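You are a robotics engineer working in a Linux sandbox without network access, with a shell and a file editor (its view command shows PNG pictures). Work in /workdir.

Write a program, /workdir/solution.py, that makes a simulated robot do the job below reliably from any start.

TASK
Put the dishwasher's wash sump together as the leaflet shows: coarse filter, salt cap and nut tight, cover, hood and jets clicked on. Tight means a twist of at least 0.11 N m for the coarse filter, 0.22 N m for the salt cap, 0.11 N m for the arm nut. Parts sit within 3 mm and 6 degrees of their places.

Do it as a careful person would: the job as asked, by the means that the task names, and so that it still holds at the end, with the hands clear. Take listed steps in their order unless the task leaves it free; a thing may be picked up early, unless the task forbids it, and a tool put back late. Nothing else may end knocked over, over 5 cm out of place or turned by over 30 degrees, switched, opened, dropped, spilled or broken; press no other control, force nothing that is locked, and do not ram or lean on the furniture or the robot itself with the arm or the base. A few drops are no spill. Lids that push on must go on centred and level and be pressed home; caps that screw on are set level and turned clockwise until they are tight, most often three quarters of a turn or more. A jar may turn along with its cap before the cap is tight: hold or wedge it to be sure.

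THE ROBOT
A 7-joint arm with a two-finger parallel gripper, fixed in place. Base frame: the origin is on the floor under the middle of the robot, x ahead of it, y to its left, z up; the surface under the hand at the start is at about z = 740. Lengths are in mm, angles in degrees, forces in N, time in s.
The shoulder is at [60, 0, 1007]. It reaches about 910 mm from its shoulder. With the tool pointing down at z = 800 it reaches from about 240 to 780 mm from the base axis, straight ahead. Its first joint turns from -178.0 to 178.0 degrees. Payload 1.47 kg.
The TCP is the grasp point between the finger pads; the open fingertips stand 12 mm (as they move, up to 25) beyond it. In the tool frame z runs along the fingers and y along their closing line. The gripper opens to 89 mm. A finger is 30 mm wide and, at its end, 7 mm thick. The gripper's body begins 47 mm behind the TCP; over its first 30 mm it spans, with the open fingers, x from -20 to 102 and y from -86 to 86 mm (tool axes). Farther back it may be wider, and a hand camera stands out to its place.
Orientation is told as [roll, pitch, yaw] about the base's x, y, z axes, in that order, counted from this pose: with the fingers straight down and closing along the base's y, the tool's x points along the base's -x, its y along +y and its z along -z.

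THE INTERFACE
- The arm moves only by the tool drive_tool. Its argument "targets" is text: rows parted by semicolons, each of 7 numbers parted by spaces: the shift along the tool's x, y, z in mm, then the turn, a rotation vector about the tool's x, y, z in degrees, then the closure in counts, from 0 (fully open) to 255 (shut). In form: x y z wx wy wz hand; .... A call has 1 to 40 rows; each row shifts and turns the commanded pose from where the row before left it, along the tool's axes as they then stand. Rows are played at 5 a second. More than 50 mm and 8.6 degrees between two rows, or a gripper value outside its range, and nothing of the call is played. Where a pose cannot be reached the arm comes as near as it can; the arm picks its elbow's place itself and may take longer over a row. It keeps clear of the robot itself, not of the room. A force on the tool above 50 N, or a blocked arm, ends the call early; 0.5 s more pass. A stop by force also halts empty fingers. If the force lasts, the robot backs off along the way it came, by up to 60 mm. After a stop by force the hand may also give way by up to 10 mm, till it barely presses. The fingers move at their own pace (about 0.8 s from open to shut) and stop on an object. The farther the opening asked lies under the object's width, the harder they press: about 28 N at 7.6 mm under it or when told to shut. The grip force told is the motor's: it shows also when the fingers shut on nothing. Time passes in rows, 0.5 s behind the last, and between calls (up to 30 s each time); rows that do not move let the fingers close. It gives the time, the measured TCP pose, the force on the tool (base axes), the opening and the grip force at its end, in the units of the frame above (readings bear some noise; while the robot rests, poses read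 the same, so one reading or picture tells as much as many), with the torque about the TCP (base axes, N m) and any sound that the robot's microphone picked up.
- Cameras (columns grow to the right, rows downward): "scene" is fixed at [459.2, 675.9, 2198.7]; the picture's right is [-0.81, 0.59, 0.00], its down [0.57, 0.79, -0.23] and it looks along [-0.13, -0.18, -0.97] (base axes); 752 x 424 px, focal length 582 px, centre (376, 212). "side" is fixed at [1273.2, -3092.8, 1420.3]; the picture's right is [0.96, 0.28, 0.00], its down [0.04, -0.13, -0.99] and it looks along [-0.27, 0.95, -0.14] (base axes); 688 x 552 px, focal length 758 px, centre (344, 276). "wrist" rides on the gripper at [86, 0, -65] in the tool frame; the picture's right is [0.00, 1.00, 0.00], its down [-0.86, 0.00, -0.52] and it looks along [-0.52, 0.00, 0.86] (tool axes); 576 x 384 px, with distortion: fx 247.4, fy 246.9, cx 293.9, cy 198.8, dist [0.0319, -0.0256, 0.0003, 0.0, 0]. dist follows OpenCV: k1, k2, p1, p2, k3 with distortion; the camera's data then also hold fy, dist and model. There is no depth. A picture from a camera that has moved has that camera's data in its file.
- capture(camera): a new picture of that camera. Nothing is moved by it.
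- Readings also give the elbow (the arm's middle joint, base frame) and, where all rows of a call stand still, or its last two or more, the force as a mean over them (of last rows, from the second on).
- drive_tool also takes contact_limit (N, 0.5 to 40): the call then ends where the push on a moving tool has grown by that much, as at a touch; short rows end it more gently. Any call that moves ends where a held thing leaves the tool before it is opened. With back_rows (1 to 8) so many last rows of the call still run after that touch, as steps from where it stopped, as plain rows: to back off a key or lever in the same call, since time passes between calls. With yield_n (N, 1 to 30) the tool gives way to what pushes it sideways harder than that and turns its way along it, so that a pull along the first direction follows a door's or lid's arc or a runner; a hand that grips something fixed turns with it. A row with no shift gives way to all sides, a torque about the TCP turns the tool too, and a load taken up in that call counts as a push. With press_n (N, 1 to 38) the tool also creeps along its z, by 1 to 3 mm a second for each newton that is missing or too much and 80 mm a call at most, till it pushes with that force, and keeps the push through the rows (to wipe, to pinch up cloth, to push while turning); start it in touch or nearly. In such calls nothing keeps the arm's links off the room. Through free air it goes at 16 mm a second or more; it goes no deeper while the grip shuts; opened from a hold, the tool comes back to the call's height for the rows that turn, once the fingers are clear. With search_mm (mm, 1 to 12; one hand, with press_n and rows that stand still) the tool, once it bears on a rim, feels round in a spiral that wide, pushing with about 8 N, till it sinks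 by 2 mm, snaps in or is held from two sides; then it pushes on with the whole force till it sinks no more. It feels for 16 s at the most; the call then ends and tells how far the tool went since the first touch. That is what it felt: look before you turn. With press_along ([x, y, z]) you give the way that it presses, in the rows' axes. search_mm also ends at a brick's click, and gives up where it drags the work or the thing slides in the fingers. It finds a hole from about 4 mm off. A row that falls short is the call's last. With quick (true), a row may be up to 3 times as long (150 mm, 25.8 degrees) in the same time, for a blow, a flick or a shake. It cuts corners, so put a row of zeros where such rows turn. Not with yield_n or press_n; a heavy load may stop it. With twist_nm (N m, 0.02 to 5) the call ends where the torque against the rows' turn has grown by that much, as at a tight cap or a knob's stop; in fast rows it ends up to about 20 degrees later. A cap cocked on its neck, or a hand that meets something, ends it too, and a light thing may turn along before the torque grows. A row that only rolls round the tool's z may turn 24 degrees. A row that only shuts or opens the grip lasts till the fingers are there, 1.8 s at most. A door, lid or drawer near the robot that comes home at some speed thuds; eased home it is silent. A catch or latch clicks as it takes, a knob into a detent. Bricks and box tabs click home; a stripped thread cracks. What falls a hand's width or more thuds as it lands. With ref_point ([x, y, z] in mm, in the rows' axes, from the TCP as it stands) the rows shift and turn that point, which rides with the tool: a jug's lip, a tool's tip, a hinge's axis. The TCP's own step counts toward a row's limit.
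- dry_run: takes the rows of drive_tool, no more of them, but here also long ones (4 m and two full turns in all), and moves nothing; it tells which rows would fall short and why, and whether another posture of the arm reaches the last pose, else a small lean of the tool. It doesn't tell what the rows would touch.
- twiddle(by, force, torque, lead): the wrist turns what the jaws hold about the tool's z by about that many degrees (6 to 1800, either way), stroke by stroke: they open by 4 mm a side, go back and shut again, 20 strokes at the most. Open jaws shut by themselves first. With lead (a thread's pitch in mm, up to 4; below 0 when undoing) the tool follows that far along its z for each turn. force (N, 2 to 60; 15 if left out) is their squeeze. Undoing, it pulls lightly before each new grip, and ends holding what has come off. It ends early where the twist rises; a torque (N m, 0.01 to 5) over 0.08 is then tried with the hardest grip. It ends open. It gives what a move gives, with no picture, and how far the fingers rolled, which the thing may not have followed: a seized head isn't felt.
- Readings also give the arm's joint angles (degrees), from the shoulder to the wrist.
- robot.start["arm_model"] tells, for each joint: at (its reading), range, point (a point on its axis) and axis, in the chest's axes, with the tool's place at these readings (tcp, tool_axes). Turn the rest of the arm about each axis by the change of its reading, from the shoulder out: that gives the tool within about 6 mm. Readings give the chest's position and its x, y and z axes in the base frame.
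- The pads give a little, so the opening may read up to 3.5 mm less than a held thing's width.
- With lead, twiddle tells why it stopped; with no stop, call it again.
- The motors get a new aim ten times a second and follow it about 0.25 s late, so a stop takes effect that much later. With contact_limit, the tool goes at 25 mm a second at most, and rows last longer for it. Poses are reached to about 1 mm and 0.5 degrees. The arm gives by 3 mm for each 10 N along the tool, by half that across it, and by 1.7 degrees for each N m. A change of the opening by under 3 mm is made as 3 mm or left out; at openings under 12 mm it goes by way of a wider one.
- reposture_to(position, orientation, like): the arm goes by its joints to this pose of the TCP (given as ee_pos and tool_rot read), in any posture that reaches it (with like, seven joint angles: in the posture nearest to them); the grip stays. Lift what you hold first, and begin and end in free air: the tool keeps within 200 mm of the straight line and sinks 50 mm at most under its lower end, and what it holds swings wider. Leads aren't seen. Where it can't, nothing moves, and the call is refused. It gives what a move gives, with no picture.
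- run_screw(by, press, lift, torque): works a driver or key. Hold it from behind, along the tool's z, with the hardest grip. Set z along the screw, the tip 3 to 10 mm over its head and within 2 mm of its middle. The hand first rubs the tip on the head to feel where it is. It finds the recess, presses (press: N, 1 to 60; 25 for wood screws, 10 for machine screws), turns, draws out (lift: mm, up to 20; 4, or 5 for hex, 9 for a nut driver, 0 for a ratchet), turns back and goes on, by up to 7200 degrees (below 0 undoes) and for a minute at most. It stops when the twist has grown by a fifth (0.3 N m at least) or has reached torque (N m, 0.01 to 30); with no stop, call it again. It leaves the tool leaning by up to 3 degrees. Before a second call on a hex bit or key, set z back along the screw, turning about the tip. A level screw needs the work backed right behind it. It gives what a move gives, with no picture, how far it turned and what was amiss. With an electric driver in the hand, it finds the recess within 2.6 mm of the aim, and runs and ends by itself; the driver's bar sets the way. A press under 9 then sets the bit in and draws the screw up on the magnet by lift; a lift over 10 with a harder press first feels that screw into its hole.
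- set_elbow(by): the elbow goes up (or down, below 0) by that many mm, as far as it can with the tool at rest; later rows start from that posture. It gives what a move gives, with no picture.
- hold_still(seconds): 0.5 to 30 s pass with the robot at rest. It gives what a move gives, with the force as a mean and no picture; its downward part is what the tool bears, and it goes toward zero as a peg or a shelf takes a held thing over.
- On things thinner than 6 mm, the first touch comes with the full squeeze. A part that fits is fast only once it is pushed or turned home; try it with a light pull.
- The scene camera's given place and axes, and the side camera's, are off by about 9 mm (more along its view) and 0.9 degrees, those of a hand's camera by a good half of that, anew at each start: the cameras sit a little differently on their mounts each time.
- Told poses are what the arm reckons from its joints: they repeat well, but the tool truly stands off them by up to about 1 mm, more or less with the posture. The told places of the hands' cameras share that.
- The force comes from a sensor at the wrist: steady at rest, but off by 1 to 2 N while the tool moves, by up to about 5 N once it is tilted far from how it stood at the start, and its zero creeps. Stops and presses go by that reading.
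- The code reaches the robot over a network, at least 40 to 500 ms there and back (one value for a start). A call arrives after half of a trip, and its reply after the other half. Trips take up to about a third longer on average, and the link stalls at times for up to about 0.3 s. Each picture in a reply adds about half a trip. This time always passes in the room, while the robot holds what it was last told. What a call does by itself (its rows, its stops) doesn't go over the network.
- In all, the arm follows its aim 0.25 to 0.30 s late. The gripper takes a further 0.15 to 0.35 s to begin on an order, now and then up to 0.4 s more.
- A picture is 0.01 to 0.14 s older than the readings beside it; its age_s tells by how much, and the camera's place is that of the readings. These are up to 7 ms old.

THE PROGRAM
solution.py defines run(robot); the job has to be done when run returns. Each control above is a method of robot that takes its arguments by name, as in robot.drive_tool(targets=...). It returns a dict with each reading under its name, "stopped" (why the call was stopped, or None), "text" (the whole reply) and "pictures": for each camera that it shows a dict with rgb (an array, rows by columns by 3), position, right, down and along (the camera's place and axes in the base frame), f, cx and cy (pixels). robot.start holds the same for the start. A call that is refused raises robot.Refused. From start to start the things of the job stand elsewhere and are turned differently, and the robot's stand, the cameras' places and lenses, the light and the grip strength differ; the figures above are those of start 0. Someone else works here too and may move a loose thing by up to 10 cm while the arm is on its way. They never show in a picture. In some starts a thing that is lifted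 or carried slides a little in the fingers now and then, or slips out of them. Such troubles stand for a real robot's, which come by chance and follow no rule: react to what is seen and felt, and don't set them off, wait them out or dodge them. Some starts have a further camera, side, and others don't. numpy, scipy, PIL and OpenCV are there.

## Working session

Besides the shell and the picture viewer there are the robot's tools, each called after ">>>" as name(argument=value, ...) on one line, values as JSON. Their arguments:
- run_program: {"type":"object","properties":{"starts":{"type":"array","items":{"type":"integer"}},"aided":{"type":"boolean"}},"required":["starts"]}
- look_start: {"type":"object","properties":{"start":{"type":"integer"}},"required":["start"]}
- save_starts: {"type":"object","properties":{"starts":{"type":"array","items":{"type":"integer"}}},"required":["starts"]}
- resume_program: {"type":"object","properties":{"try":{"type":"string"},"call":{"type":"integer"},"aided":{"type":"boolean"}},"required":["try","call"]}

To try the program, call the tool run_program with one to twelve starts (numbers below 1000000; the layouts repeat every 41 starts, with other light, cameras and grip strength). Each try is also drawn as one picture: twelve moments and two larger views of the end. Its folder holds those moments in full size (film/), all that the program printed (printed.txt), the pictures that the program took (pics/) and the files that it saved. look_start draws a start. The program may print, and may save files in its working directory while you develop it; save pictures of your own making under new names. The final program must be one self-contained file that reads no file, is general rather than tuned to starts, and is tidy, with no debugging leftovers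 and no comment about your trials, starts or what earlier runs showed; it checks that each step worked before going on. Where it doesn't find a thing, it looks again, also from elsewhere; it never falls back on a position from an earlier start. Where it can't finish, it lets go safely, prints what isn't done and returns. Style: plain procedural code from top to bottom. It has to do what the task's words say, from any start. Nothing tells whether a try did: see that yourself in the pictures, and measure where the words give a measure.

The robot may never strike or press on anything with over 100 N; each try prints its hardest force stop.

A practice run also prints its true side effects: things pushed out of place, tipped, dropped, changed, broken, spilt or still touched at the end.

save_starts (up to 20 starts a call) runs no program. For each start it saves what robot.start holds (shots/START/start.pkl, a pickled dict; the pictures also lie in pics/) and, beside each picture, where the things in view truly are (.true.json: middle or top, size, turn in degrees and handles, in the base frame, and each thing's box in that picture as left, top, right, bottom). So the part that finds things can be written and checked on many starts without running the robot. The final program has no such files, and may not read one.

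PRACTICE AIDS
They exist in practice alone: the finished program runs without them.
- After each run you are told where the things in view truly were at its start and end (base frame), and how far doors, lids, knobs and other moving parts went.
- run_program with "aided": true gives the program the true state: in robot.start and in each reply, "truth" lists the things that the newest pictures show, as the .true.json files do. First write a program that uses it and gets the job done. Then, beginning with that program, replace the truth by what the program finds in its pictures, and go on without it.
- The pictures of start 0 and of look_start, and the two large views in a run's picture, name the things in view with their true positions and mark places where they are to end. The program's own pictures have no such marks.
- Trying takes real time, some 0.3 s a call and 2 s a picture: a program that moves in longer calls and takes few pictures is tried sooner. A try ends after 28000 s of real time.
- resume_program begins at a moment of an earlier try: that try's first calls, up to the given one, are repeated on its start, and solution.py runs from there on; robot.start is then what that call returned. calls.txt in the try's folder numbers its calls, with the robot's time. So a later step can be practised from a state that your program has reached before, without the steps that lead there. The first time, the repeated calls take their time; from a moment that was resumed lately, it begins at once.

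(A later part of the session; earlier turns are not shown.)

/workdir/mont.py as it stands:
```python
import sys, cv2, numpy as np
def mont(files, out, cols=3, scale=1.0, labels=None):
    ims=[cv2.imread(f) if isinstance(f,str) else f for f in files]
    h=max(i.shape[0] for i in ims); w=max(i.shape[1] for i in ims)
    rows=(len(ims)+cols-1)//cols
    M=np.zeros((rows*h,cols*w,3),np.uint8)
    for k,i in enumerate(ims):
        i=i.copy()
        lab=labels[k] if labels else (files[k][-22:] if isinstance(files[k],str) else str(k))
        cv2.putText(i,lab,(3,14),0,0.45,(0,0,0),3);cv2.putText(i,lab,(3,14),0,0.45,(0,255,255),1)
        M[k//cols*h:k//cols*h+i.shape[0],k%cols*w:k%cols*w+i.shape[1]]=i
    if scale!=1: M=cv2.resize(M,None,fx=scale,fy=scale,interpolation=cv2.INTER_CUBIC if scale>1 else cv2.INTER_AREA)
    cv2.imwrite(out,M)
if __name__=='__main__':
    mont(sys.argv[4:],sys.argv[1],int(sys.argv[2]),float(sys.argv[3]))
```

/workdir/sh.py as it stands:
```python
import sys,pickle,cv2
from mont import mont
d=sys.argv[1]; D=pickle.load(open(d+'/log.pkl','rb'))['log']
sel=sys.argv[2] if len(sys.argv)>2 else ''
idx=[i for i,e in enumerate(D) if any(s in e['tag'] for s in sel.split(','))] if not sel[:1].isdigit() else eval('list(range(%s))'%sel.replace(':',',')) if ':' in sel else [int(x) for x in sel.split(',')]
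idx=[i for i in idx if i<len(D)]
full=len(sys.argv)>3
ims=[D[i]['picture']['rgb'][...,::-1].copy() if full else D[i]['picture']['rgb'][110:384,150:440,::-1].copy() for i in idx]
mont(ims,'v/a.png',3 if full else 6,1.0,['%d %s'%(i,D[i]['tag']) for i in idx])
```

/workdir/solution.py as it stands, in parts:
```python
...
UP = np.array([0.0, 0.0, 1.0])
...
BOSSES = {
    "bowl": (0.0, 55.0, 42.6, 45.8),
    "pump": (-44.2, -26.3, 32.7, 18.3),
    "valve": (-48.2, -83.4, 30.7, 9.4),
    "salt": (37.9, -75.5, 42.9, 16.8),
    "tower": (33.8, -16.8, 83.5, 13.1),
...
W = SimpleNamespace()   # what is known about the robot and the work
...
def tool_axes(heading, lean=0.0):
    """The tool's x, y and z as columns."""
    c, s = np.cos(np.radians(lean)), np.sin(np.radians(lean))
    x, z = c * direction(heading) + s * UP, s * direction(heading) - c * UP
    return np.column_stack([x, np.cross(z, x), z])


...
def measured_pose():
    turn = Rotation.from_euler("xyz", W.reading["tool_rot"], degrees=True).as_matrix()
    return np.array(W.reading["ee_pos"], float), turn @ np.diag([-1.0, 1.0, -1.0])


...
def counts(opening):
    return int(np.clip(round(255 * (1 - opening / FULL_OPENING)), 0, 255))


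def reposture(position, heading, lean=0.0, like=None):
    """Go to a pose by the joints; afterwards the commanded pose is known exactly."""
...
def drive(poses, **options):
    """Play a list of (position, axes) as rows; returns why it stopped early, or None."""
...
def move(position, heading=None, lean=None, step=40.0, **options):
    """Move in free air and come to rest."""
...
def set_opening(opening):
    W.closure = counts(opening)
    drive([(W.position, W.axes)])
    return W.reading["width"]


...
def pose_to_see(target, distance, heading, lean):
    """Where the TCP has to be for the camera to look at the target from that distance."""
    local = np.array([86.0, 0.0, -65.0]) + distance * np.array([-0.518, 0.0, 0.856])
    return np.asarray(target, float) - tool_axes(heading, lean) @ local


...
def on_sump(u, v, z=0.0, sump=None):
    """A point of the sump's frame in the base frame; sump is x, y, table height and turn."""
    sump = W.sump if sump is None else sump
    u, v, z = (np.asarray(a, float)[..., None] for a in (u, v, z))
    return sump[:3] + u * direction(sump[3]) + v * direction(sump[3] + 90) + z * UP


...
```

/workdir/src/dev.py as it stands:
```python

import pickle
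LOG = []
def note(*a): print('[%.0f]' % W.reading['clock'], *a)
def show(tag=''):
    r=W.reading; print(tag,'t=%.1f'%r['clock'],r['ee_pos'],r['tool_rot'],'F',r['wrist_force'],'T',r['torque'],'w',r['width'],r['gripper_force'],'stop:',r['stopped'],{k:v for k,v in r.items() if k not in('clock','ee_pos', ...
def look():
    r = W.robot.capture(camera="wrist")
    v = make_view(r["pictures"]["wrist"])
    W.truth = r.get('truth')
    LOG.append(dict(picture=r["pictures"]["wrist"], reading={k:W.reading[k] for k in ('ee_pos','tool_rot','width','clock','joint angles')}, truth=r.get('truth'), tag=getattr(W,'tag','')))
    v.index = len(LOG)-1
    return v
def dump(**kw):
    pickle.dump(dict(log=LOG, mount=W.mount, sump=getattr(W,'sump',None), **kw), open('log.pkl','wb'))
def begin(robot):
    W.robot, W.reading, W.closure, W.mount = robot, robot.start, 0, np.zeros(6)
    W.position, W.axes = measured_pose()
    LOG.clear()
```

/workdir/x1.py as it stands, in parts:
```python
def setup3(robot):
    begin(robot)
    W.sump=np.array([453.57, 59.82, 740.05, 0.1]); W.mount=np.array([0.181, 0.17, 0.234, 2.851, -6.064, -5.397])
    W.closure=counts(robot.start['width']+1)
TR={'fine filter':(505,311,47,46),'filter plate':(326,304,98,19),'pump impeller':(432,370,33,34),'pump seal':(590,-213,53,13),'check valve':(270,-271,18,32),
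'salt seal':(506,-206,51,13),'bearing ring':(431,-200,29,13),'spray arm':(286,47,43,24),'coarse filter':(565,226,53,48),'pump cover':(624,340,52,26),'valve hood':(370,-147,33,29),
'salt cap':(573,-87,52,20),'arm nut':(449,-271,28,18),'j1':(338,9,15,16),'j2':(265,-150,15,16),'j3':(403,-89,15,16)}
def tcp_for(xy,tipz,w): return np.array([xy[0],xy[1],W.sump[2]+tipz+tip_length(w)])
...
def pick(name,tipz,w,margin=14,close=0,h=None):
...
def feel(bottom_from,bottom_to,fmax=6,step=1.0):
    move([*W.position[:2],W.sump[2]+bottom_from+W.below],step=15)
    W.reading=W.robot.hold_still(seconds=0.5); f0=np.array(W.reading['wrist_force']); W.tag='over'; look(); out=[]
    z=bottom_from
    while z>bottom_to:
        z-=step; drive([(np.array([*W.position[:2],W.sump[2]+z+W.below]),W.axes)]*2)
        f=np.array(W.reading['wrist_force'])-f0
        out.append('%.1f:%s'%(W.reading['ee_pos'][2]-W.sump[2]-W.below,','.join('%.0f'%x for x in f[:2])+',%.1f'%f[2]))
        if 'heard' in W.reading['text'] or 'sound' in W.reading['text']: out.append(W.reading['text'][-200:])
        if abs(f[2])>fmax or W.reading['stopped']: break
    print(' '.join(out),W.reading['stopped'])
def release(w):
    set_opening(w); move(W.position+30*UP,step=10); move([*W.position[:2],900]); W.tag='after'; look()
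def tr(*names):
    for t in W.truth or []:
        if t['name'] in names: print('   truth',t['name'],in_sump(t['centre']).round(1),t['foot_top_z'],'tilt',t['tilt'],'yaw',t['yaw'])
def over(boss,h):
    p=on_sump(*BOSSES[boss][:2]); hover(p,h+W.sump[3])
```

View /workdir/v/a.png

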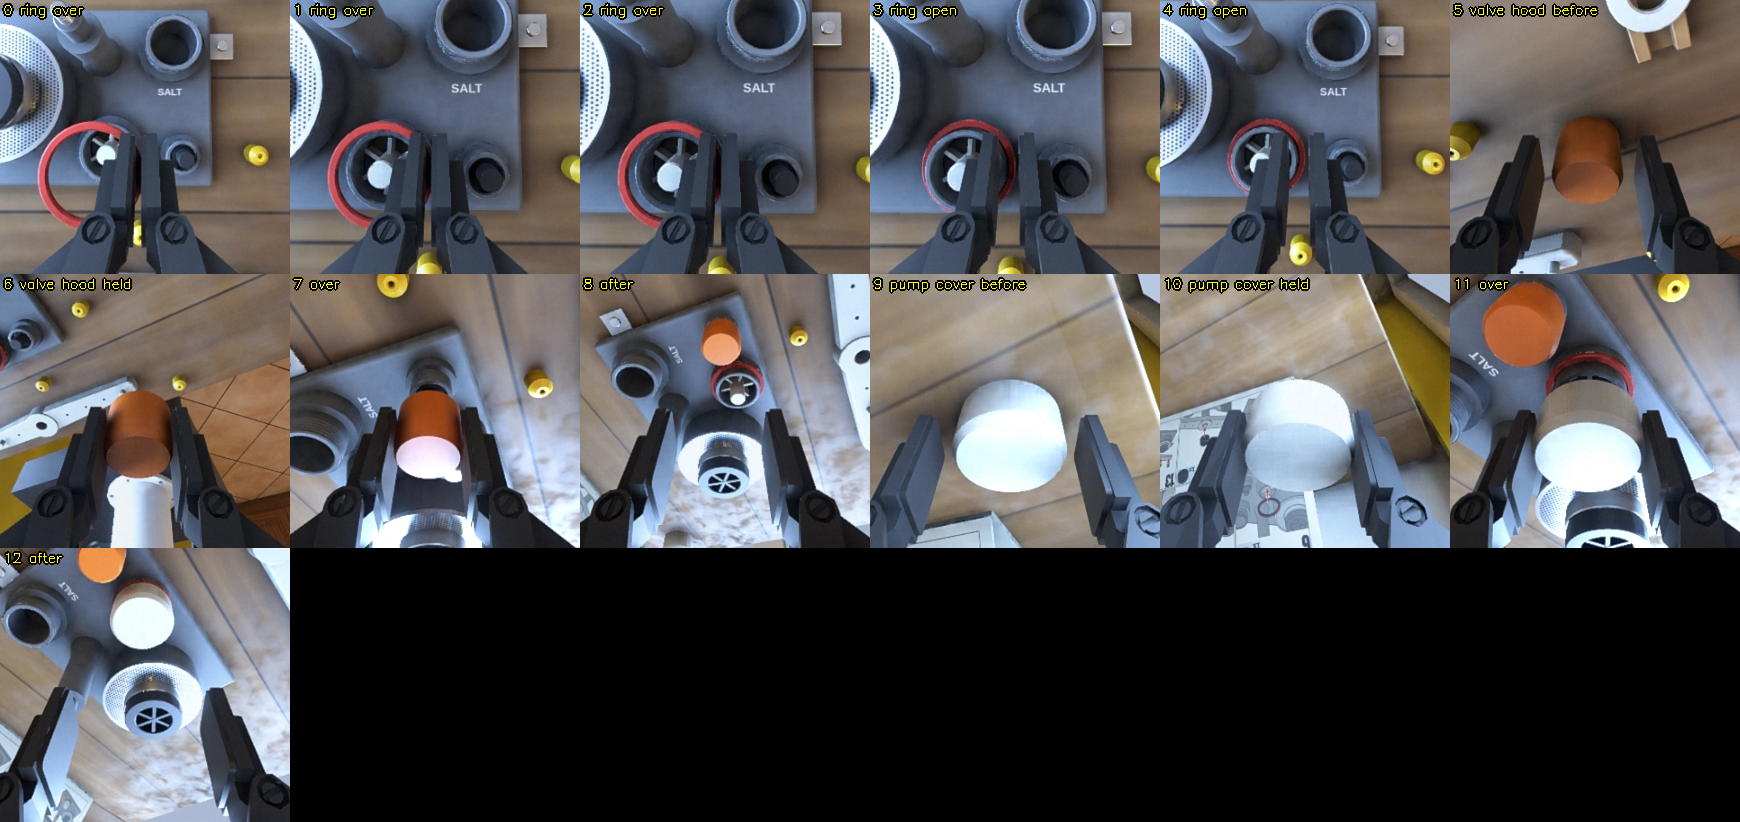

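```bash
cd /workdir && tail -2 runs/012_start3/calls.txt | tr '\n' ';'; sed -i "s/if 'heard' in W.reading\['text'\] or 'sound' in W.reading\['text'\]: out.append(W.reading\['text'\]\[-200:\])/if 'heard' in W.reading: out.append('HEARD %s'%W.reading['heard'])/" x1.py; cat >> x1.py <<'E'
def strokes(h0,h1,w,twist,n=8,press=3):
    for k in range(n):
        hs=np.linspace(h0,h1,int(abs(h1-h0)/5)+1)[1:]
        s=drive([(W.position,tool_axes(h+W.sump[3])) for h in hs],twist_nm=twist,press_n=press)
        W.position,W.axes=measured_pose(); show('stroke'); W.tag='stroke'; look()
        if s: break
        set_opening(w+9); move(W.position,h0+W.sump[3],0); set_opening(0); drive([(W.position,W.axes)]*2)
E
cat > e10.py <<'E'
def run(robot):
    setup3(robot)
    for n in ('fine filter','filter plate','coarse filter','check valve','pump impeller','pump seal','valve hood','pump cover','salt seal'): TR.pop(n)
    try:
        h=-5; A=tool_axes(h,35); c=np.array([507,-206,751.]); W.closure=counts(16)
        p=c+23.3*A[:,1]+11*A[:,0]-(24.8-4)*A[:,2]; move([*W.position[:2],950]); move(p+150*UP,h,35); reposture(p+30*UP,h,35); move(p,step=5,contact_limit=5); W.tag='lean open'; look()
        set_opening(0); drive([(W.position,W.axes)]*3); show('lean'); move(p+25*UP,step=8); move(p+170*UP); W.tag='seal up'; look()
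        off=np.array([t['centre'] for t in W.truth if t['name']=='salt seal'][0])-W.position; print(off)
        c=on_sump(*BOSSES['salt'][:3]); move(c-off+120*UP); reposture(c-off+60*UP,h,35); W.tag='ring over'; look()
        move(c-off+12*UP,step=10)
        move(c-off+2*UP,step=1.5,contact_limit=2); look(); tr('salt seal')
        set_opening(10); W.tag='ring open'; look(); tr('salt seal')
        move(W.position+30*UP,step=8); look()
        move(W.position+100*UP); move(W.position,0,0)
        pick('salt cap',5,52); over('salt',-45); feel(48,0,step=2,fmax=4); tr('salt cap')
        strokes(-45,-125,52,0.3); tr('salt cap'); release(62); tr('salt cap','salt seal')
    finally: dump()
E
cat src/[a-e]_*.py src/dev.py x1.py e10.py > solution.py
```

```text
309 460.5 s drive_tool;310 460.7 s capture;
```

>>> resume_program(try="012_start3", call=309, aided=true)

```text
start 3: the program ran to its end; ended at 635 s after 99 calls; force stops 1, the hardest at 54 N; side effects: none; picture: runs/013_start3/film.png
truly, at the start (base frame, mm): fine filter middle [505.0, 311.0, 763.0], turned -55.0 degrees; filter plate middle [326.0, 304.0, 749.0], turned -65.0 degrees; pump impeller middle [432.0, 370.0, 757.0], turned -79.0 degrees; pump seal middle [590.0, -213.0, 751.0], turned -95.0 degrees; check valve middle [270.0, -271.0, 756.0], turned -31.0 degrees; salt seal middle [506.0, -206.0, 751.0], turned -95.0 degrees; bearing ring middle [431.0, -200.0, 751.0], turned -95.0 degrees; spray arm middle [286.0, 47.0, 752.0], turned -88.0 degrees; coarse filter middle [565.0, 226.0, 764.0], turned -146.0 degrees; pump cover middle [624.0, 340.0, 753.0], turned 133.0 degrees; valve hood middle [370.0, -147.0, 754.0], turned -148.0 degrees; salt cap middle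 [573.0, -87.0, 750.0], turned -105.0 degrees; arm nut middle [449.0, -271.0, 749.0], turned 22.0 degrees; spray jet middle [338.0, 9.0, 748.0], turned 106.0 degrees; spray jet middle [265.0, -150.0, 748.0], turned -167.0 degrees; spray jet middle [403.0, -89.0, 748.0], turned -168.0 degrees
truly, at the end (base frame, mm): filter plate middle [454.0, 114.0, 788.0], turned 1.0 degrees; pump impeller middle [409.0, 34.0, 769.0], turned 116.0 degrees; pump seal middle [409.0, 33.0, 764.0], turned -88.0 degrees; salt seal middle [491.0, -16.0, 768.0], turned -100.0 degrees; bearing ring middle [433.0, -201.0, 751.0], turned -94.0 degrees; spray arm middle [286.0, 47.0, 752.0], turned -88.0 degrees; coarse filter middle [453.0, 114.0, 786.0], turned 174.0 degrees; pump cover middle [655.0, 247.0, 753.0], turned 83.0 degrees; valve hood middle [405.0, -24.0, 775.0], turned 128.0 degrees; salt cap middle [491.0, -16.0, 781.0], turned 89.0 degrees; spray jet middle [265.0, -150.0, 748.0], turned -167.0 degrees; spray jet middle [403.0, -89.0, 748.0], turned -168.0 degrees; ring rest middle [513.0, -207.0, 744.0], turned -94.0 degrees; sump leaflet middle [760.0, 65.0, 873.0], turned -97.0 degrees; plate hoop middle [476.0, -370.0, 798.0], turned 0.0 degrees; plate hoop middle [510.0, -370.0, 798.0], turned 0.0 degrees
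lean t=472.1 [502.6, -229.6, 778.0] [0.2, 34.8, 175.3] F [0.2, 0.4, 0.1] T [-0.03, 0.05, -0.03] w 3.5 25.4 stop: None {'mean force': [0.23, 0.27, 0.12], 'stops so far': '1, the hardest at 54 N'}
[  4.93933579  22.95686633 -26.34770332]
   truth salt seal [ 39.3 -75.9  46. ] [783.0, 789.0] tilt 1 yaw -95.0
   truth salt seal [ 38.3 -75.9  39. ] [768.0, 790.0] tilt 20 yaw -96.0
[491] salt cap heading -160.0 clear 3.1
grip salt cap t=506.9 [572.6, -87.2, 768.0] [0.0, 0.0, 20.5] F [0.3, 0.4, 0.2] T [-0.05, 0.05, 0.0] w 51.9 28.1 stop: None {'mean force': [0.36, 0.47, 0.13], 'stops so far': '1, the hardest at 54 N'}
47.0:2,-1,-0.1 43.9:2,-0,-0.9 42.1:2,-1,-1.1 39.6:3,-1,-1.1 38.6:3,-1,-1.3 36.8:2,-1,-0.4 36.8:0,-1,3.4 36.7:-2,-1,7.9 None
   truth salt cap [ 37.3 -75.9  58. ] [788.0, 808.0] tilt 0 yaw 9.0
stroke t=534.5 [491.2, -15.7, 803.6] [-0.1, 0.0, 55.3] F [-2.6, 1.4, 3.8] T [-0.11, 0.04, 0.04] w 51.9 28.8 stop: None {'stops so far': '1, the hardest at 54 N'}
stroke t=546.7 [490.9, -15.4, 801.6] [0.0, 0.1, 54.9] F [-2.5, 1.2, 3.7] T [-0.08, 0.06, 0.03] w 51.6 27.6 stop: None {'stops so far': '1, the hardest at 54 N'}
stroke t=559.0 [490.7, -15.8, 799.9] [0.0, 0.0, 54.9] F [-2.9, 1.6, 3.7] T [-0.1, 0.02, 0.04] w 51.6 27.8 stop: None {'stops so far': '1, the hardest at 54 N'}
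stroke t=571.6 [491.0, -15.5, 798.0] [0.1, 0.0, 55.3] F [-2.6, 1.2, 3.7] T [-0.14, 0.05, 0.04] w 51.6 27.6 stop: None {'stops so far': '1, the hardest at 54 N'}
stroke t=584.0 [490.8, -15.7, 796.6] [0.0, -0.2, 54.9] F [-2.7, 1.6, 4.1] T [-0.08, 0.04, 0.03] w 51.6 27.4 stop: None {'stops so far': '1, the hardest at 54 N'}
stroke t=596.5 [490.9, -15.7, 794.6] [-0.1, -0.1, 55.3] F [-2.7, 1.1, 3.6] T [-0.1, 0.02, 0.04] w 51.9 27.7 stop: None {'stops so far': '1, the hardest at 54 N'}
stroke t=608.7 [490.9, -15.8, 792.7] [0.0, 0.1, 54.8] F [-2.6, 1.5, 3.8] T [-0.05, 0.03, 0.04] w 51.6 27.3 stop: None {'stops so far': '1, the hardest at 54 N'}
stroke t=621.9 [490.8, -15.9, 790.7] [0.3, -0.1, 54.9] F [-2.8, 1.3, 3.4] T [-0.07, 0.05, 0.04] w 51.9 27.5 stop: None {'stops so far': '1, the hardest at 54 N'}
   truth salt cap [ 37.3 -75.9  41. ] [771.0, 791.0] tilt 0 yaw 89.0
   truth salt seal [ 37.3 -75.9  28. ] [766.0, 770.0] tilt 0 yaw -100.0
   truth salt cap [ 37.3 -75.9  41. ] [771.0, 791.0] tilt 0 yaw 89.0
```

```bash
cd /workdir && python sh.py runs/013_start3; head -8 runs/013_start3/printed.txt | cut -c1-250
```

```text
lean t=472.1 [502.6, -229.6, 778.0] [0.2, 34.8, 175.3] F [0.2, 0.4, 0.1] T [-0.03, 0.05, -0.03] w 3.5 25.4 stop: None {'mean force': [0.23, 0.27, 0.12], 'stops so far': '1, the hardest at 54 N'}
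[  4.93933579  22.95686633 -26.34770332]
   truth salt seal [ 39.3 -75.9  46. ] [783.0, 789.0] tilt 1 yaw -95.0
   truth salt seal [ 38.3 -75.9  39. ] [768.0, 790.0] tilt 20 yaw -96.0
[491] salt cap heading -160.0 clear 3.1
grip salt cap t=506.9 [572.6, -87.2, 768.0] [0.0, 0.0, 20.5] F [0.3, 0.4, 0.2] T [-0.05, 0.05, 0.0] w 51.9 28.1 stop: None {'mean force': [0.36, 0.47, 0.13], 'stops so far': '1, the hardest at 54 N'}
47.0:2,-1,-0.1 43.9:2,-0,-0.9 42.1:2,-1,-1.1 39.6:3,-1,-1.1 38.6:3,-1,-1.3 36.8:2,-1,-0.4 36.8:0,-1,3.4 36.7:-2,-1,7.9 None
   truth salt cap [ 37.3 -75.9  58. ] [788.0, 808.0] tilt 0 yaw 9.0
```

View /workdir/v/a.png

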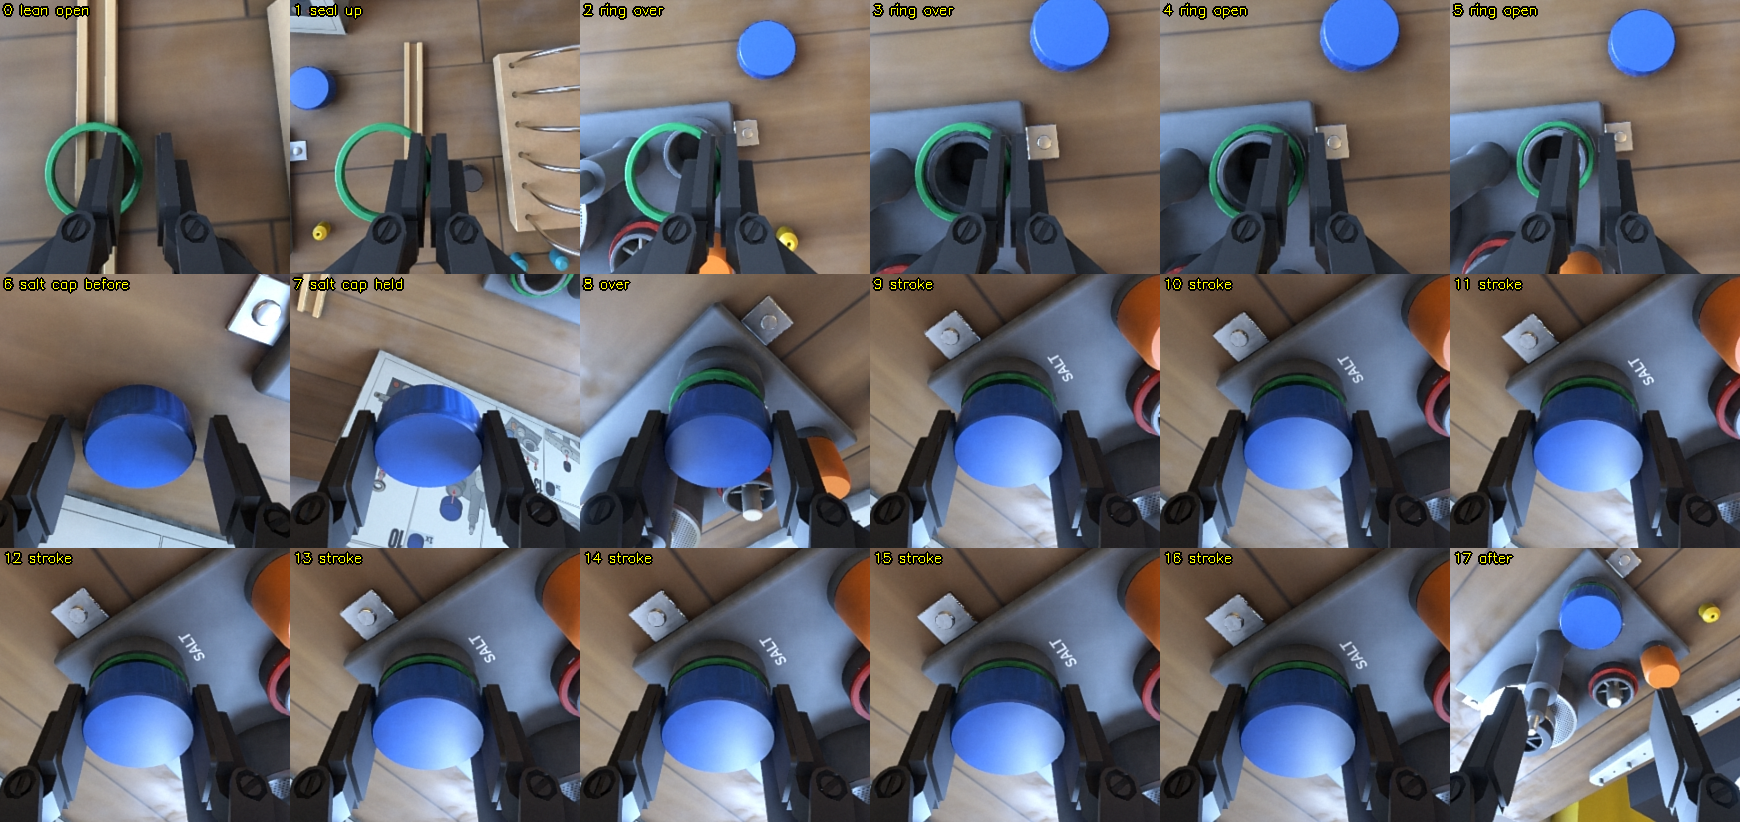

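```bash
cd /workdir && tail -2 runs/013_start3/calls.txt | tr '\n' ';'; grep -n -i "stop" runs/013_start3/calls.txt | head; cat >> x1.py <<'E'
def strokes(h0,h1,w,twist,n=8,press=3,pitch=3):
    z=W.position[2]; xy=W.position[:2].copy()
    for k in range(n):
        hs=np.linspace(h0,h1,int(abs(h1-h0)/5)+1)[1:]
        s=drive([(np.array([*xy,z-pitch*abs(h-h0)/360]),tool_axes(h+W.sump[3])) for h in hs],twist_nm=twist)
        z-=pitch*abs(h1-h0)/360
        if s: W.position,W.axes=measured_pose()
        show('stroke'); W.tag='stroke'; look()
        if s: break
        set_opening(w+9); move([*xy,z],h0+W.sump[3],0); set_opening(0); drive([(W.position,W.axes)]*2)
E
cat > e11.py <<'E'
def run(robot):
    setup3(robot)
    for n in ('fine filter','filter plate','coarse filter','check valve','pump impeller','pump seal','valve hood','pump cover','salt seal','salt cap'): TR.pop(n)
    try:
        W.closure=counts(62); over('salt',-45); move(tcp_for(W.position,36,52),step=10); set_opening(0); drive([(W.position,W.axes)]*2)
        strokes(-45,-125,52,0.3,4); tr('salt cap'); W.reading=robot.hold_still(seconds=1); show(); release(62); tr('salt cap','salt seal')
        TR['bearing ring']=(433,-201,29,13)
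        pick('bearing ring',3,29,h=-4); tr('bearing ring'); W.below-=9; over('tower',0); feel(122,70,step=4,fmax=4); release(40); tr('bearing ring')
        pick('spray arm',4,43,h=92); tr('spray arm'); move([*W.position[:2],960]); move([*on_sump(*BOSSES['tower'][:2])[:2],960],90); feel(122,70,step=4,fmax=4); release(54); tr('spray arm')
        pick('arm nut',6,28); over('tower',90); feel(122,70,step=2,fmax=4); tr('arm nut')
        strokes(130,-110,28,0.16,5,pitch=1.5); tr('arm nut','spray arm'); release(40); tr('arm nut','spray arm')
    finally: dump()
E
cat src/[a-e]_*.py src/dev.py x1.py e11.py > solution.py
```

```text
407 634.8 s drive_tool;408 635.0 s capture;
```

>>> resume_program(try="013_start3", call=407, aided=true)

```text
start 3: the program crashed; ended at 779 s after 105 calls; force stops 0; side effects: sump nut is still touched; picture: runs/014_start3/film.png
truly, at the start (base frame, mm): fine filter middle [505.0, 311.0, 763.0], turned -55.0 degrees; filter plate middle [326.0, 304.0, 749.0], turned -65.0 degrees; pump impeller middle [432.0, 370.0, 757.0], turned -79.0 degrees; pump seal middle [590.0, -213.0, 751.0], turned -95.0 degrees; check valve middle [270.0, -271.0, 756.0], turned -31.0 degrees; salt seal middle [506.0, -206.0, 751.0], turned -95.0 degrees; bearing ring middle [431.0, -200.0, 751.0], turned -95.0 degrees; spray arm middle [286.0, 47.0, 752.0], turned -88.0 degrees; coarse filter middle [565.0, 226.0, 764.0], turned -146.0 degrees; pump cover middle [624.0, 340.0, 753.0], turned 133.0 degrees; valve hood middle [370.0, -147.0, 754.0], turned -148.0 degrees; salt cap middle [573.0, -87.0, 750.0], turned -105.0 degrees; arm nut middle [449.0, -271.0, 749.0], turned 22.0 degrees; spray jet middle [338.0, 9.0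, 748.0], turned 106.0 degrees; spray jet middle [265.0, -150.0, 748.0], turned -167.0 degrees; spray jet middle [403.0, -89.0, 748.0], turned -168.0 degrees
truly, at the end (base frame, mm): filter plate middle [454.0, 114.0, 788.0], turned 1.0 degrees; pump impeller middle [409.0, 34.0, 769.0], turned 116.0 degrees; pump seal middle [409.0, 33.0, 764.0], turned -88.0 degrees; spray arm middle [487.0, 43.0, 840.0], turned -90.0 degrees; coarse filter middle [453.0, 114.0, 786.0], turned 174.0 degrees; pump cover middle [655.0, 247.0, 753.0], turned 83.0 degrees; valve hood middle [405.0, -24.0, 775.0], turned 128.0 degrees; salt cap middle [491.0, -16.0, 780.0], turned 4.0 degrees; arm nut middle [487.0, 43.0, 863.0], turned 58.0 degrees; spray jet middle [338.0, 9.0, 748.0], turned 106.0 degrees; spray jet middle [265.0, -150.0, 748.0], turned -167.0 degrees; spray jet middle [403.0, -89.0, 748.0], turned -168.0 degrees; sump leaflet middle [760.0, 65.0, 873.0], turned -97.0 degrees; ring rest middle [513.0, -207.0, 744.0], turned -94.0 degrees; plate hoop middle [476.0, -370.0, 798.0], turned 0.0 degrees; plate hoop middle [510.0, -370.0, 798.0], turned 0.0 degrees
.9  40. ] [770.0, 790.0] tilt 0 yaw 4.0
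grip bearing ring t=676.4 [433.0, -200.9, 767.8] [-0.2, 0.1, 175.9] F [0.4, 0.6, 0.0] T [-0.07, 0.04, 0.0] w 28.7 27.8 stop: None {'mean force': [0.31, 0.49, -0.02], 'stops so far': '1, the hardest at 54 N'}
   truth bearing ring [ -22.  -261.8  185. ] [923.0, 927.0] tilt 0 yaw -94.0
118.0:-0,0,-0.4 114.1:-0,0,-0.1 109.9:0,0,0.1 106.1:-0,0,-0.2 102.2:-0,0,-0.1 97.7:-0,0,-0.2 93.7:-0,0,-0.2 89.7:-0,0,-0.2 86.4:0,0,0.0 82.3:-0,0,-0.3 81.1:-3,0,6.2 None
   truth bearing ring [ 33.4 -16.9  86. ] [824.0, 828.0] tilt 0 yaw -90.0
grip spray arm t=719.7 [285.9, 46.9, 767.5] [0.0, 0.0, -87.9] F [0.5, 0.4, 0.0] T [-0.05, 0.07, -0.01] w 43.2 27.3 stop: None {'mean force': [0.5, 0.39, 0.0], 'stops so far': '1, the hardest at 54 N'}
   truth spray arm [-167.6  -12.5  184. ] [912.0, 936.0] tilt 0 yaw -88.0
117.6:0,0,-0.2 113.4:0,0,0.1 109.6:0,-0,0.0 105.7:-0,-0,0.2 101.7:0,0,0.0 97.5:0,0,0.1 93.6:0,-0,0.0 89.2:0,0,-0.2 87.6:-0,-0,3.5 87.5:-4,0,10.9 None
   truth spray arm [ 33.4 -16.9 100. ] [828.0, 852.0] tilt 0 yaw -90.0
[746] arm nut heading 55.0 clear -3.8
grip arm nut t=759.8 [448.9, -271.3, 770.4] [0.0, -0.2, -124.9] F [0.4, 0.6, -0.1] T [-0.08, 0.06, 0.0] w 27.3 27.5 stop: None {'mean force': [0.44, 0.49, -0.11], 'stops so far': '1, the hardest at 54 N'}
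119.5:0,0,0.0 118.7:-0,0,-0.1 116.6:-0,0,0.0 113.9:-0,-1,-1.6 113.9:-2,-0,3.7 113.8:-3,-0,5.6 None
   truth arm nut [ 33.4 -15.9 131. ] [862.0, 881.0] tilt 0 yaw 57.0
Traceback (most recent call last):
  File "solution.py", line 508, in run
    strokes(130,-110,28,0.16,5,pitch=1.5); tr('arm nut','spray arm'); release(40); tr('arm nut','spray arm')
    ~~~~~~~^^^^^^^^^^^^^^^^^^^^^^^^^^^^^^
  File "solution.py", line 492, in strokes
    s=drive([(np.array([*xy,z-pitch*abs(h-h0)/360]),tool_axes(h+W.sump[3])) for h in hs],twist_nm=twist)
  File "solution.py", line 100, in drive
    W.reading = W.robot.drive_tool(targets="; ".join(rows), **options)
                ~~~~~~~~~~~~~~~~~~^^^^^^^^^^^^^^^^^^^^^^^^^^^^^^^^^^^^
Refused: row 1 steps farther than a row can; nothing moved
```

```bash
cd /workdir && python sh.py runs/014_start3; head -12 runs/014_start3/printed.txt | cut -c1-250
```

```text
stroke t=647.8 [491.0, -15.7, 798.8] [0.0, 0.2, 55.1] F [-1.8, 0.8, -0.5] T [-0.12, -0.14, 0.06] w 51.6 27.4 stop: None {'stops so far': '1, the hardest at 54 N'}
stroke t=657.1 [491.5, -15.4, 799.0] [0.3, -0.1, 129.6] F [0.2, 0.8, -0.1] T [-0.02, 0.0, -0.32] w 51.9 27.7 stop: stopped in row 3: the torque grew by the amount asked; the commanded pose is now the measured one {'stops so far': '1, the hardest at 5
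   truth salt cap [ 37.3 -75.9  40. ] [770.0, 790.0] tilt 0 yaw 4.0
 t=659.1 [491.5, -15.4, 799.0] [0.3, -0.1, 129.9] F [1.9, 0.6, -0.3] T [0.03, -0.06, -0.12] w 51.9 27.2 stop: None {'mean force': [0.46, 0.5, 0.51], 'stops so far': '1, the hardest at 54 N'}
   truth salt seal [ 37.3 -75.9  28. ] [766.0, 770.0] tilt 0 yaw -92.0
   truth salt cap [ 37.3 -75.9  40. ] [770.0, 790.0] tilt 0 yaw 4.0
grip bearing ring t=676.4 [433.0, -200.9, 767.8] [-0.2, 0.1, 175.9] F [0.4, 0.6, 0.0] T [-0.07, 0.04, 0.0] w 28.7 27.8 stop: None {'mean force': [0.31, 0.49, -0.02], 'stops so far': '1, the hardest at 54 N'}
   truth bearing ring [ -22.  -261.8  185. ] [923.0, 927.0] tilt 0 yaw -94.0
118.0:-0,0,-0.4 114.1:-0,0,-0.1 109.9:0,0,0.1 106.1:-0,0,-0.2 102.2:-0,0,-0.1 97.7:-0,0,-0.2 93.7:-0,0,-0.2 89.7:-0,0,-0.2 86.4:0,0,0.0 82.3:-0,0,-0.3 81.1:-3,0,6.2 None
   truth bearing ring [ 33.4 -16.9  86. ] [824.0, 828.0] tilt 0 yaw -90.0
grip spray arm t=719.7 [285.9, 46.9, 767.5] [0.0, 0.0, -87.9] F [0.5, 0.4, 0.0] T [-0.05, 0.07, -0.01] w 43.2 27.3 stop: None {'mean force': [0.5, 0.39, 0.0], 'stops so far': '1, the hardest at 54 N'}
   truth spray arm [-167.6  -12.5  184. ] [912.0, 936.0] tilt 0 yaw -88.0
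```

View /workdir/v/a.png

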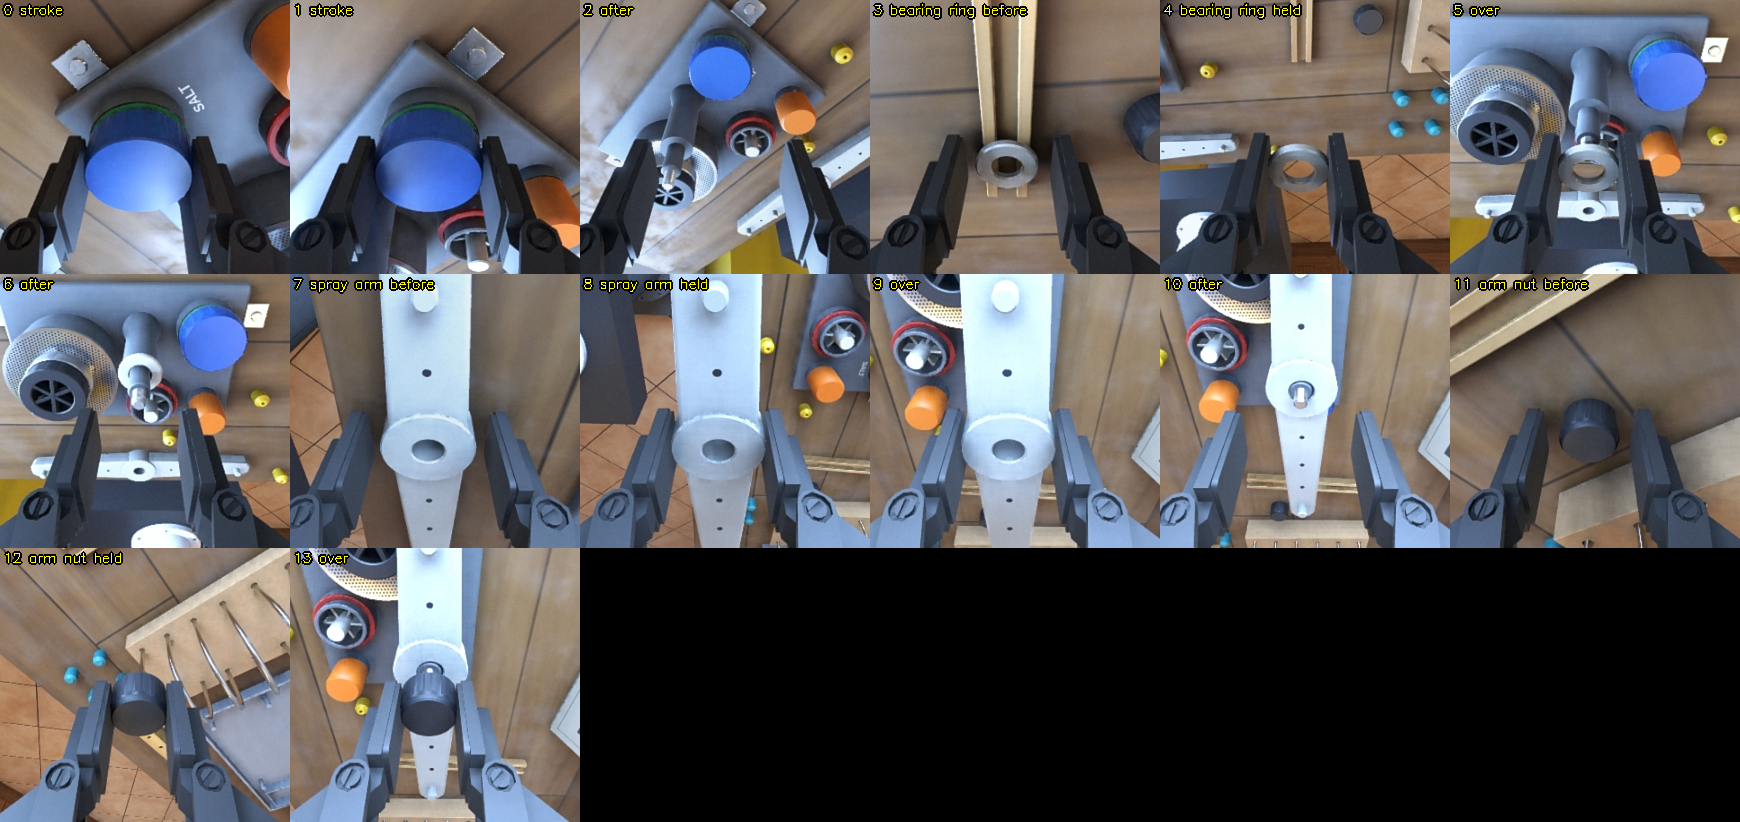

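```bash
cd /workdir && tail -2 runs/014_start3/calls.txt | tr '\n' ';'; cat > e12.py <<'E'
def run(robot):
    setup3(robot); W.closure=255
    for n in list(TR):
        if n[0]!='j': TR.pop(n)
    try:
        xy=W.position[:2].copy(); z=W.position[2]; reposture([*xy,z],90); h=90; out=[]; tot=0
        while tot<1200:
            step=20 if abs(W.reading['torque'][2])<0.05 else 2
            hs=np.linspace(h,h-step,6)[1:]; h-=step; tot+=step
            z=W.reading['ee_pos'][2]-0.5
            drive([(np.array([*xy,z]),tool_axes(x)) for x in hs]+[(np.array([*xy,z]),tool_axes(h))])
            r=W.reading; out.append('%d:%.1f,%.1f,%.2f%s'%(tot,r['ee_pos'][2]-740-31,r['wrist_force'][2],r['torque'][2],r.get('heard','')))
            if r['torque'][2]>0.25: break
            if h<-120:
                set_opening(38); move([*xy,z+0.5],130); h=130; set_opening(0); drive([(W.position,W.axes)]*2); look(); tr('arm nut','spray arm')
        print(' '.join(out)); release(40); tr('arm nut','spray arm')
        for hh,u,v in ((90,34,60),(-90,34,-100),(0,34,90),(0,34,-120)):
            move([*W.position[:2],950]); move(pose_to_see(on_sump(u,v,105),170,hh,20),hh,20); W.tag='arm'; look()
    finally: dump()
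E
cat src/[a-e]_*.py src/dev.py x1.py e12.py > solution.py
```

```text
510 777.3 s drive_tool;511 778.5 s drive_tool;
```

>>> resume_program(try="014_start3", call=511, aided=true)

```text
start 3: the program ran to its end; ended at 975 s after 97 calls; force stops 0; side effects: none; picture: runs/015_start3/film.png
truly, at the start (base frame, mm): fine filter middle [505.0, 311.0, 763.0], turned -55.0 degrees; filter plate middle [326.0, 304.0, 749.0], turned -65.0 degrees; pump impeller middle [432.0, 370.0, 757.0], turned -79.0 degrees; pump seal middle [590.0, -213.0, 751.0], turned -95.0 degrees; check valve middle [270.0, -271.0, 756.0], turned -31.0 degrees; salt seal middle [506.0, -206.0, 751.0], turned -95.0 degrees; bearing ring middle [431.0, -200.0, 751.0], turned -95.0 degrees; spray arm middle [286.0, 47.0, 752.0], turned -88.0 degrees; coarse filter middle [565.0, 226.0, 764.0], turned -146.0 degrees; pump cover middle [624.0, 340.0, 753.0], turned 133.0 degrees; valve hood middle [370.0, -147.0, 754.0], turned -148.0 degrees; salt cap middle [573.0, -87.0, 750.0], turned -105.0 degrees; arm nut middle [449.0, -271.0, 749.0], turned 22.0 degrees; spray jet middle [338.0, 9.0, 748.0], turned 106.0 degrees; spray jet middle [265.0, -150.0, 748.0], turned -167.0 degrees; spray jet middle [403.0, -89.0, 748.0], turned -168.0 degrees
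truly, at the end (base frame, mm): filter plate middle [454.0, 114.0, 788.0], turned 1.0 degrees; pump impeller middle [409.0, 34.0, 769.0], turned 116.0 degrees; pump seal middle [409.0, 33.0, 764.0], turned -88.0 degrees; spray arm middle [488.0, 43.0, 840.0], turned -90.0 degrees; coarse filter middle [453.0, 114.0, 786.0], turned 174.0 degrees; pump cover middle [655.0, 247.0, 753.0], turned 83.0 degrees; valve hood middle [405.0, -24.0, 775.0], turned 128.0 degrees; salt cap middle [491.0, -16.0, 780.0], turned 4.0 degrees; arm nut middle [487.0, 43.0, 859.0], turned -63.0 degrees; spray jet middle [403.0, -89.0, 748.0], turned -168.0 degrees; ring rest middle [513.0, -207.0, 744.0], turned -94.0 degrees; prong tip middle [348.0, -318.0, 749.0], turned -90.0 degrees; plate hoop middle [476.0, -370.0, 798.0], turned 0.0 degrees; plate hoop middle [442.0, -370.0, 798.0], turned 0.0 degrees; sump leaflet middle [760.0, 65.0, 873.0], turned -97.0 degrees; plate hoop middle [510.0, -370.0, 798.0], turned 0.0 degrees
   truth spray arm [ 34.4 -16.9 100. ] [828.0, 852.0] tilt 0 yaw -90.0
   truth arm nut [ 33.4 -16.9 122. ] [853.0, 871.0] tilt 0 yaw -160.0
   truth spray arm [ 34.4 -16.9 100. ] [828.0, 852.0] tilt 0 yaw -90.0
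   truth arm nut [ 33.4 -16.9 122. ] [853.0, 871.0] tilt 0 yaw -62.0
   truth spray arm [ 34.4 -16.9 100. ] [828.0, 852.0] tilt 0 yaw -90.0
   truth arm nut [ 33.4 -16.9 121. ] [852.0, 870.0] tilt 0 yaw 40.0
   truth spray arm [ 34.4 -16.9 100. ] [828.0, 852.0] tilt 0 yaw -90.0
   truth arm nut [ 33.4 -16.9 120. ] [851.0, 869.0] tilt 0 yaw 138.0
20:114.0,2.4,-0.01 40:113.9,2.6,-0.01 60:113.8,3.2,0.02 80:114.0,3.3,0.01 100:113.9,0.9,-0.02 120:113.8,0.5,-0.01 140:113.7,0.7,0.01 160:113.5,-0.4,-0.03 180:113.5,-0.4,-0.01 200:113.4,-0.4,0.01 220:113.3,-0.4,0.01 240:112.9,2.6,0.02 260:112.8,2.1,0.01 280:112.8,2.4,0.01 300:112.7,2.5,0.01 320:112.5,3.1,0.02 340:112.5,3.5,0.01 360:112.4,3.2,0.01 380:112.7,2.7,0.02 400:112.6,2.9,0.02 420:112.5,2.9,0.02 440:112.4,1.7,0.02 460:112.3,2.3,0.02 480:112.2,2.5,0.01 500:111.8,2.6,0.02 520:111.7,2.4,0.01 540:111.6,2.4,0.01 560:111.5,2.3,0.01 580:111.5,2.7,0.02 600:111.4,2.6,0.01 620:110.9,2.5,0.02 640:110.8,4.1,0.01 660:110.8,4.3,0.00 680:110.7,4.3,0.00 700:110.6,4.0,0.00 720:110.5,4.1,0.01 740:110.4,4.4,0.01 760:109.5,4.2,0.02 780:109.4,4.4,0.01 800:109.4,4.4,0.02 820:109.3,4.3,0.02 840:109.2,4.9,0.01 860:109.0,5.5,0.02 880:108.9,5.4,0.00 900:108.8,4.6,0.01 920:108.7,4.8,0.02 940:108.5,4.0,0.00 960:108.4,3.7,0.01 980:108.3,4.0,0.00 1000:108.2,3.9,0.01 1020:106.6,4.4,0.01 1040:106.5,4.2,0.02 1060:106.4,4.3,0.02 1080:106.2,4.1,0.02 1100:106.2,5.7,0.01 1120:106.1,5.0,0.02 1140:106.1,5.0,0.01 1160:106.0,4.9,0.02 1180:105.9,4.8,0.01 1200:105.8,4.6,0.02
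   truth spray arm [ 34.4 -16.9 100. ] [828.0, 852.0] tilt 0 yaw -90.0
   truth arm nut [ 33.4 -16.9 119. ] [850.0, 868.0] tilt 0 yaw -63.0
```

```bash
cd /workdir && python sh.py runs/015_start3 "" full
```

```text
(no output)
```

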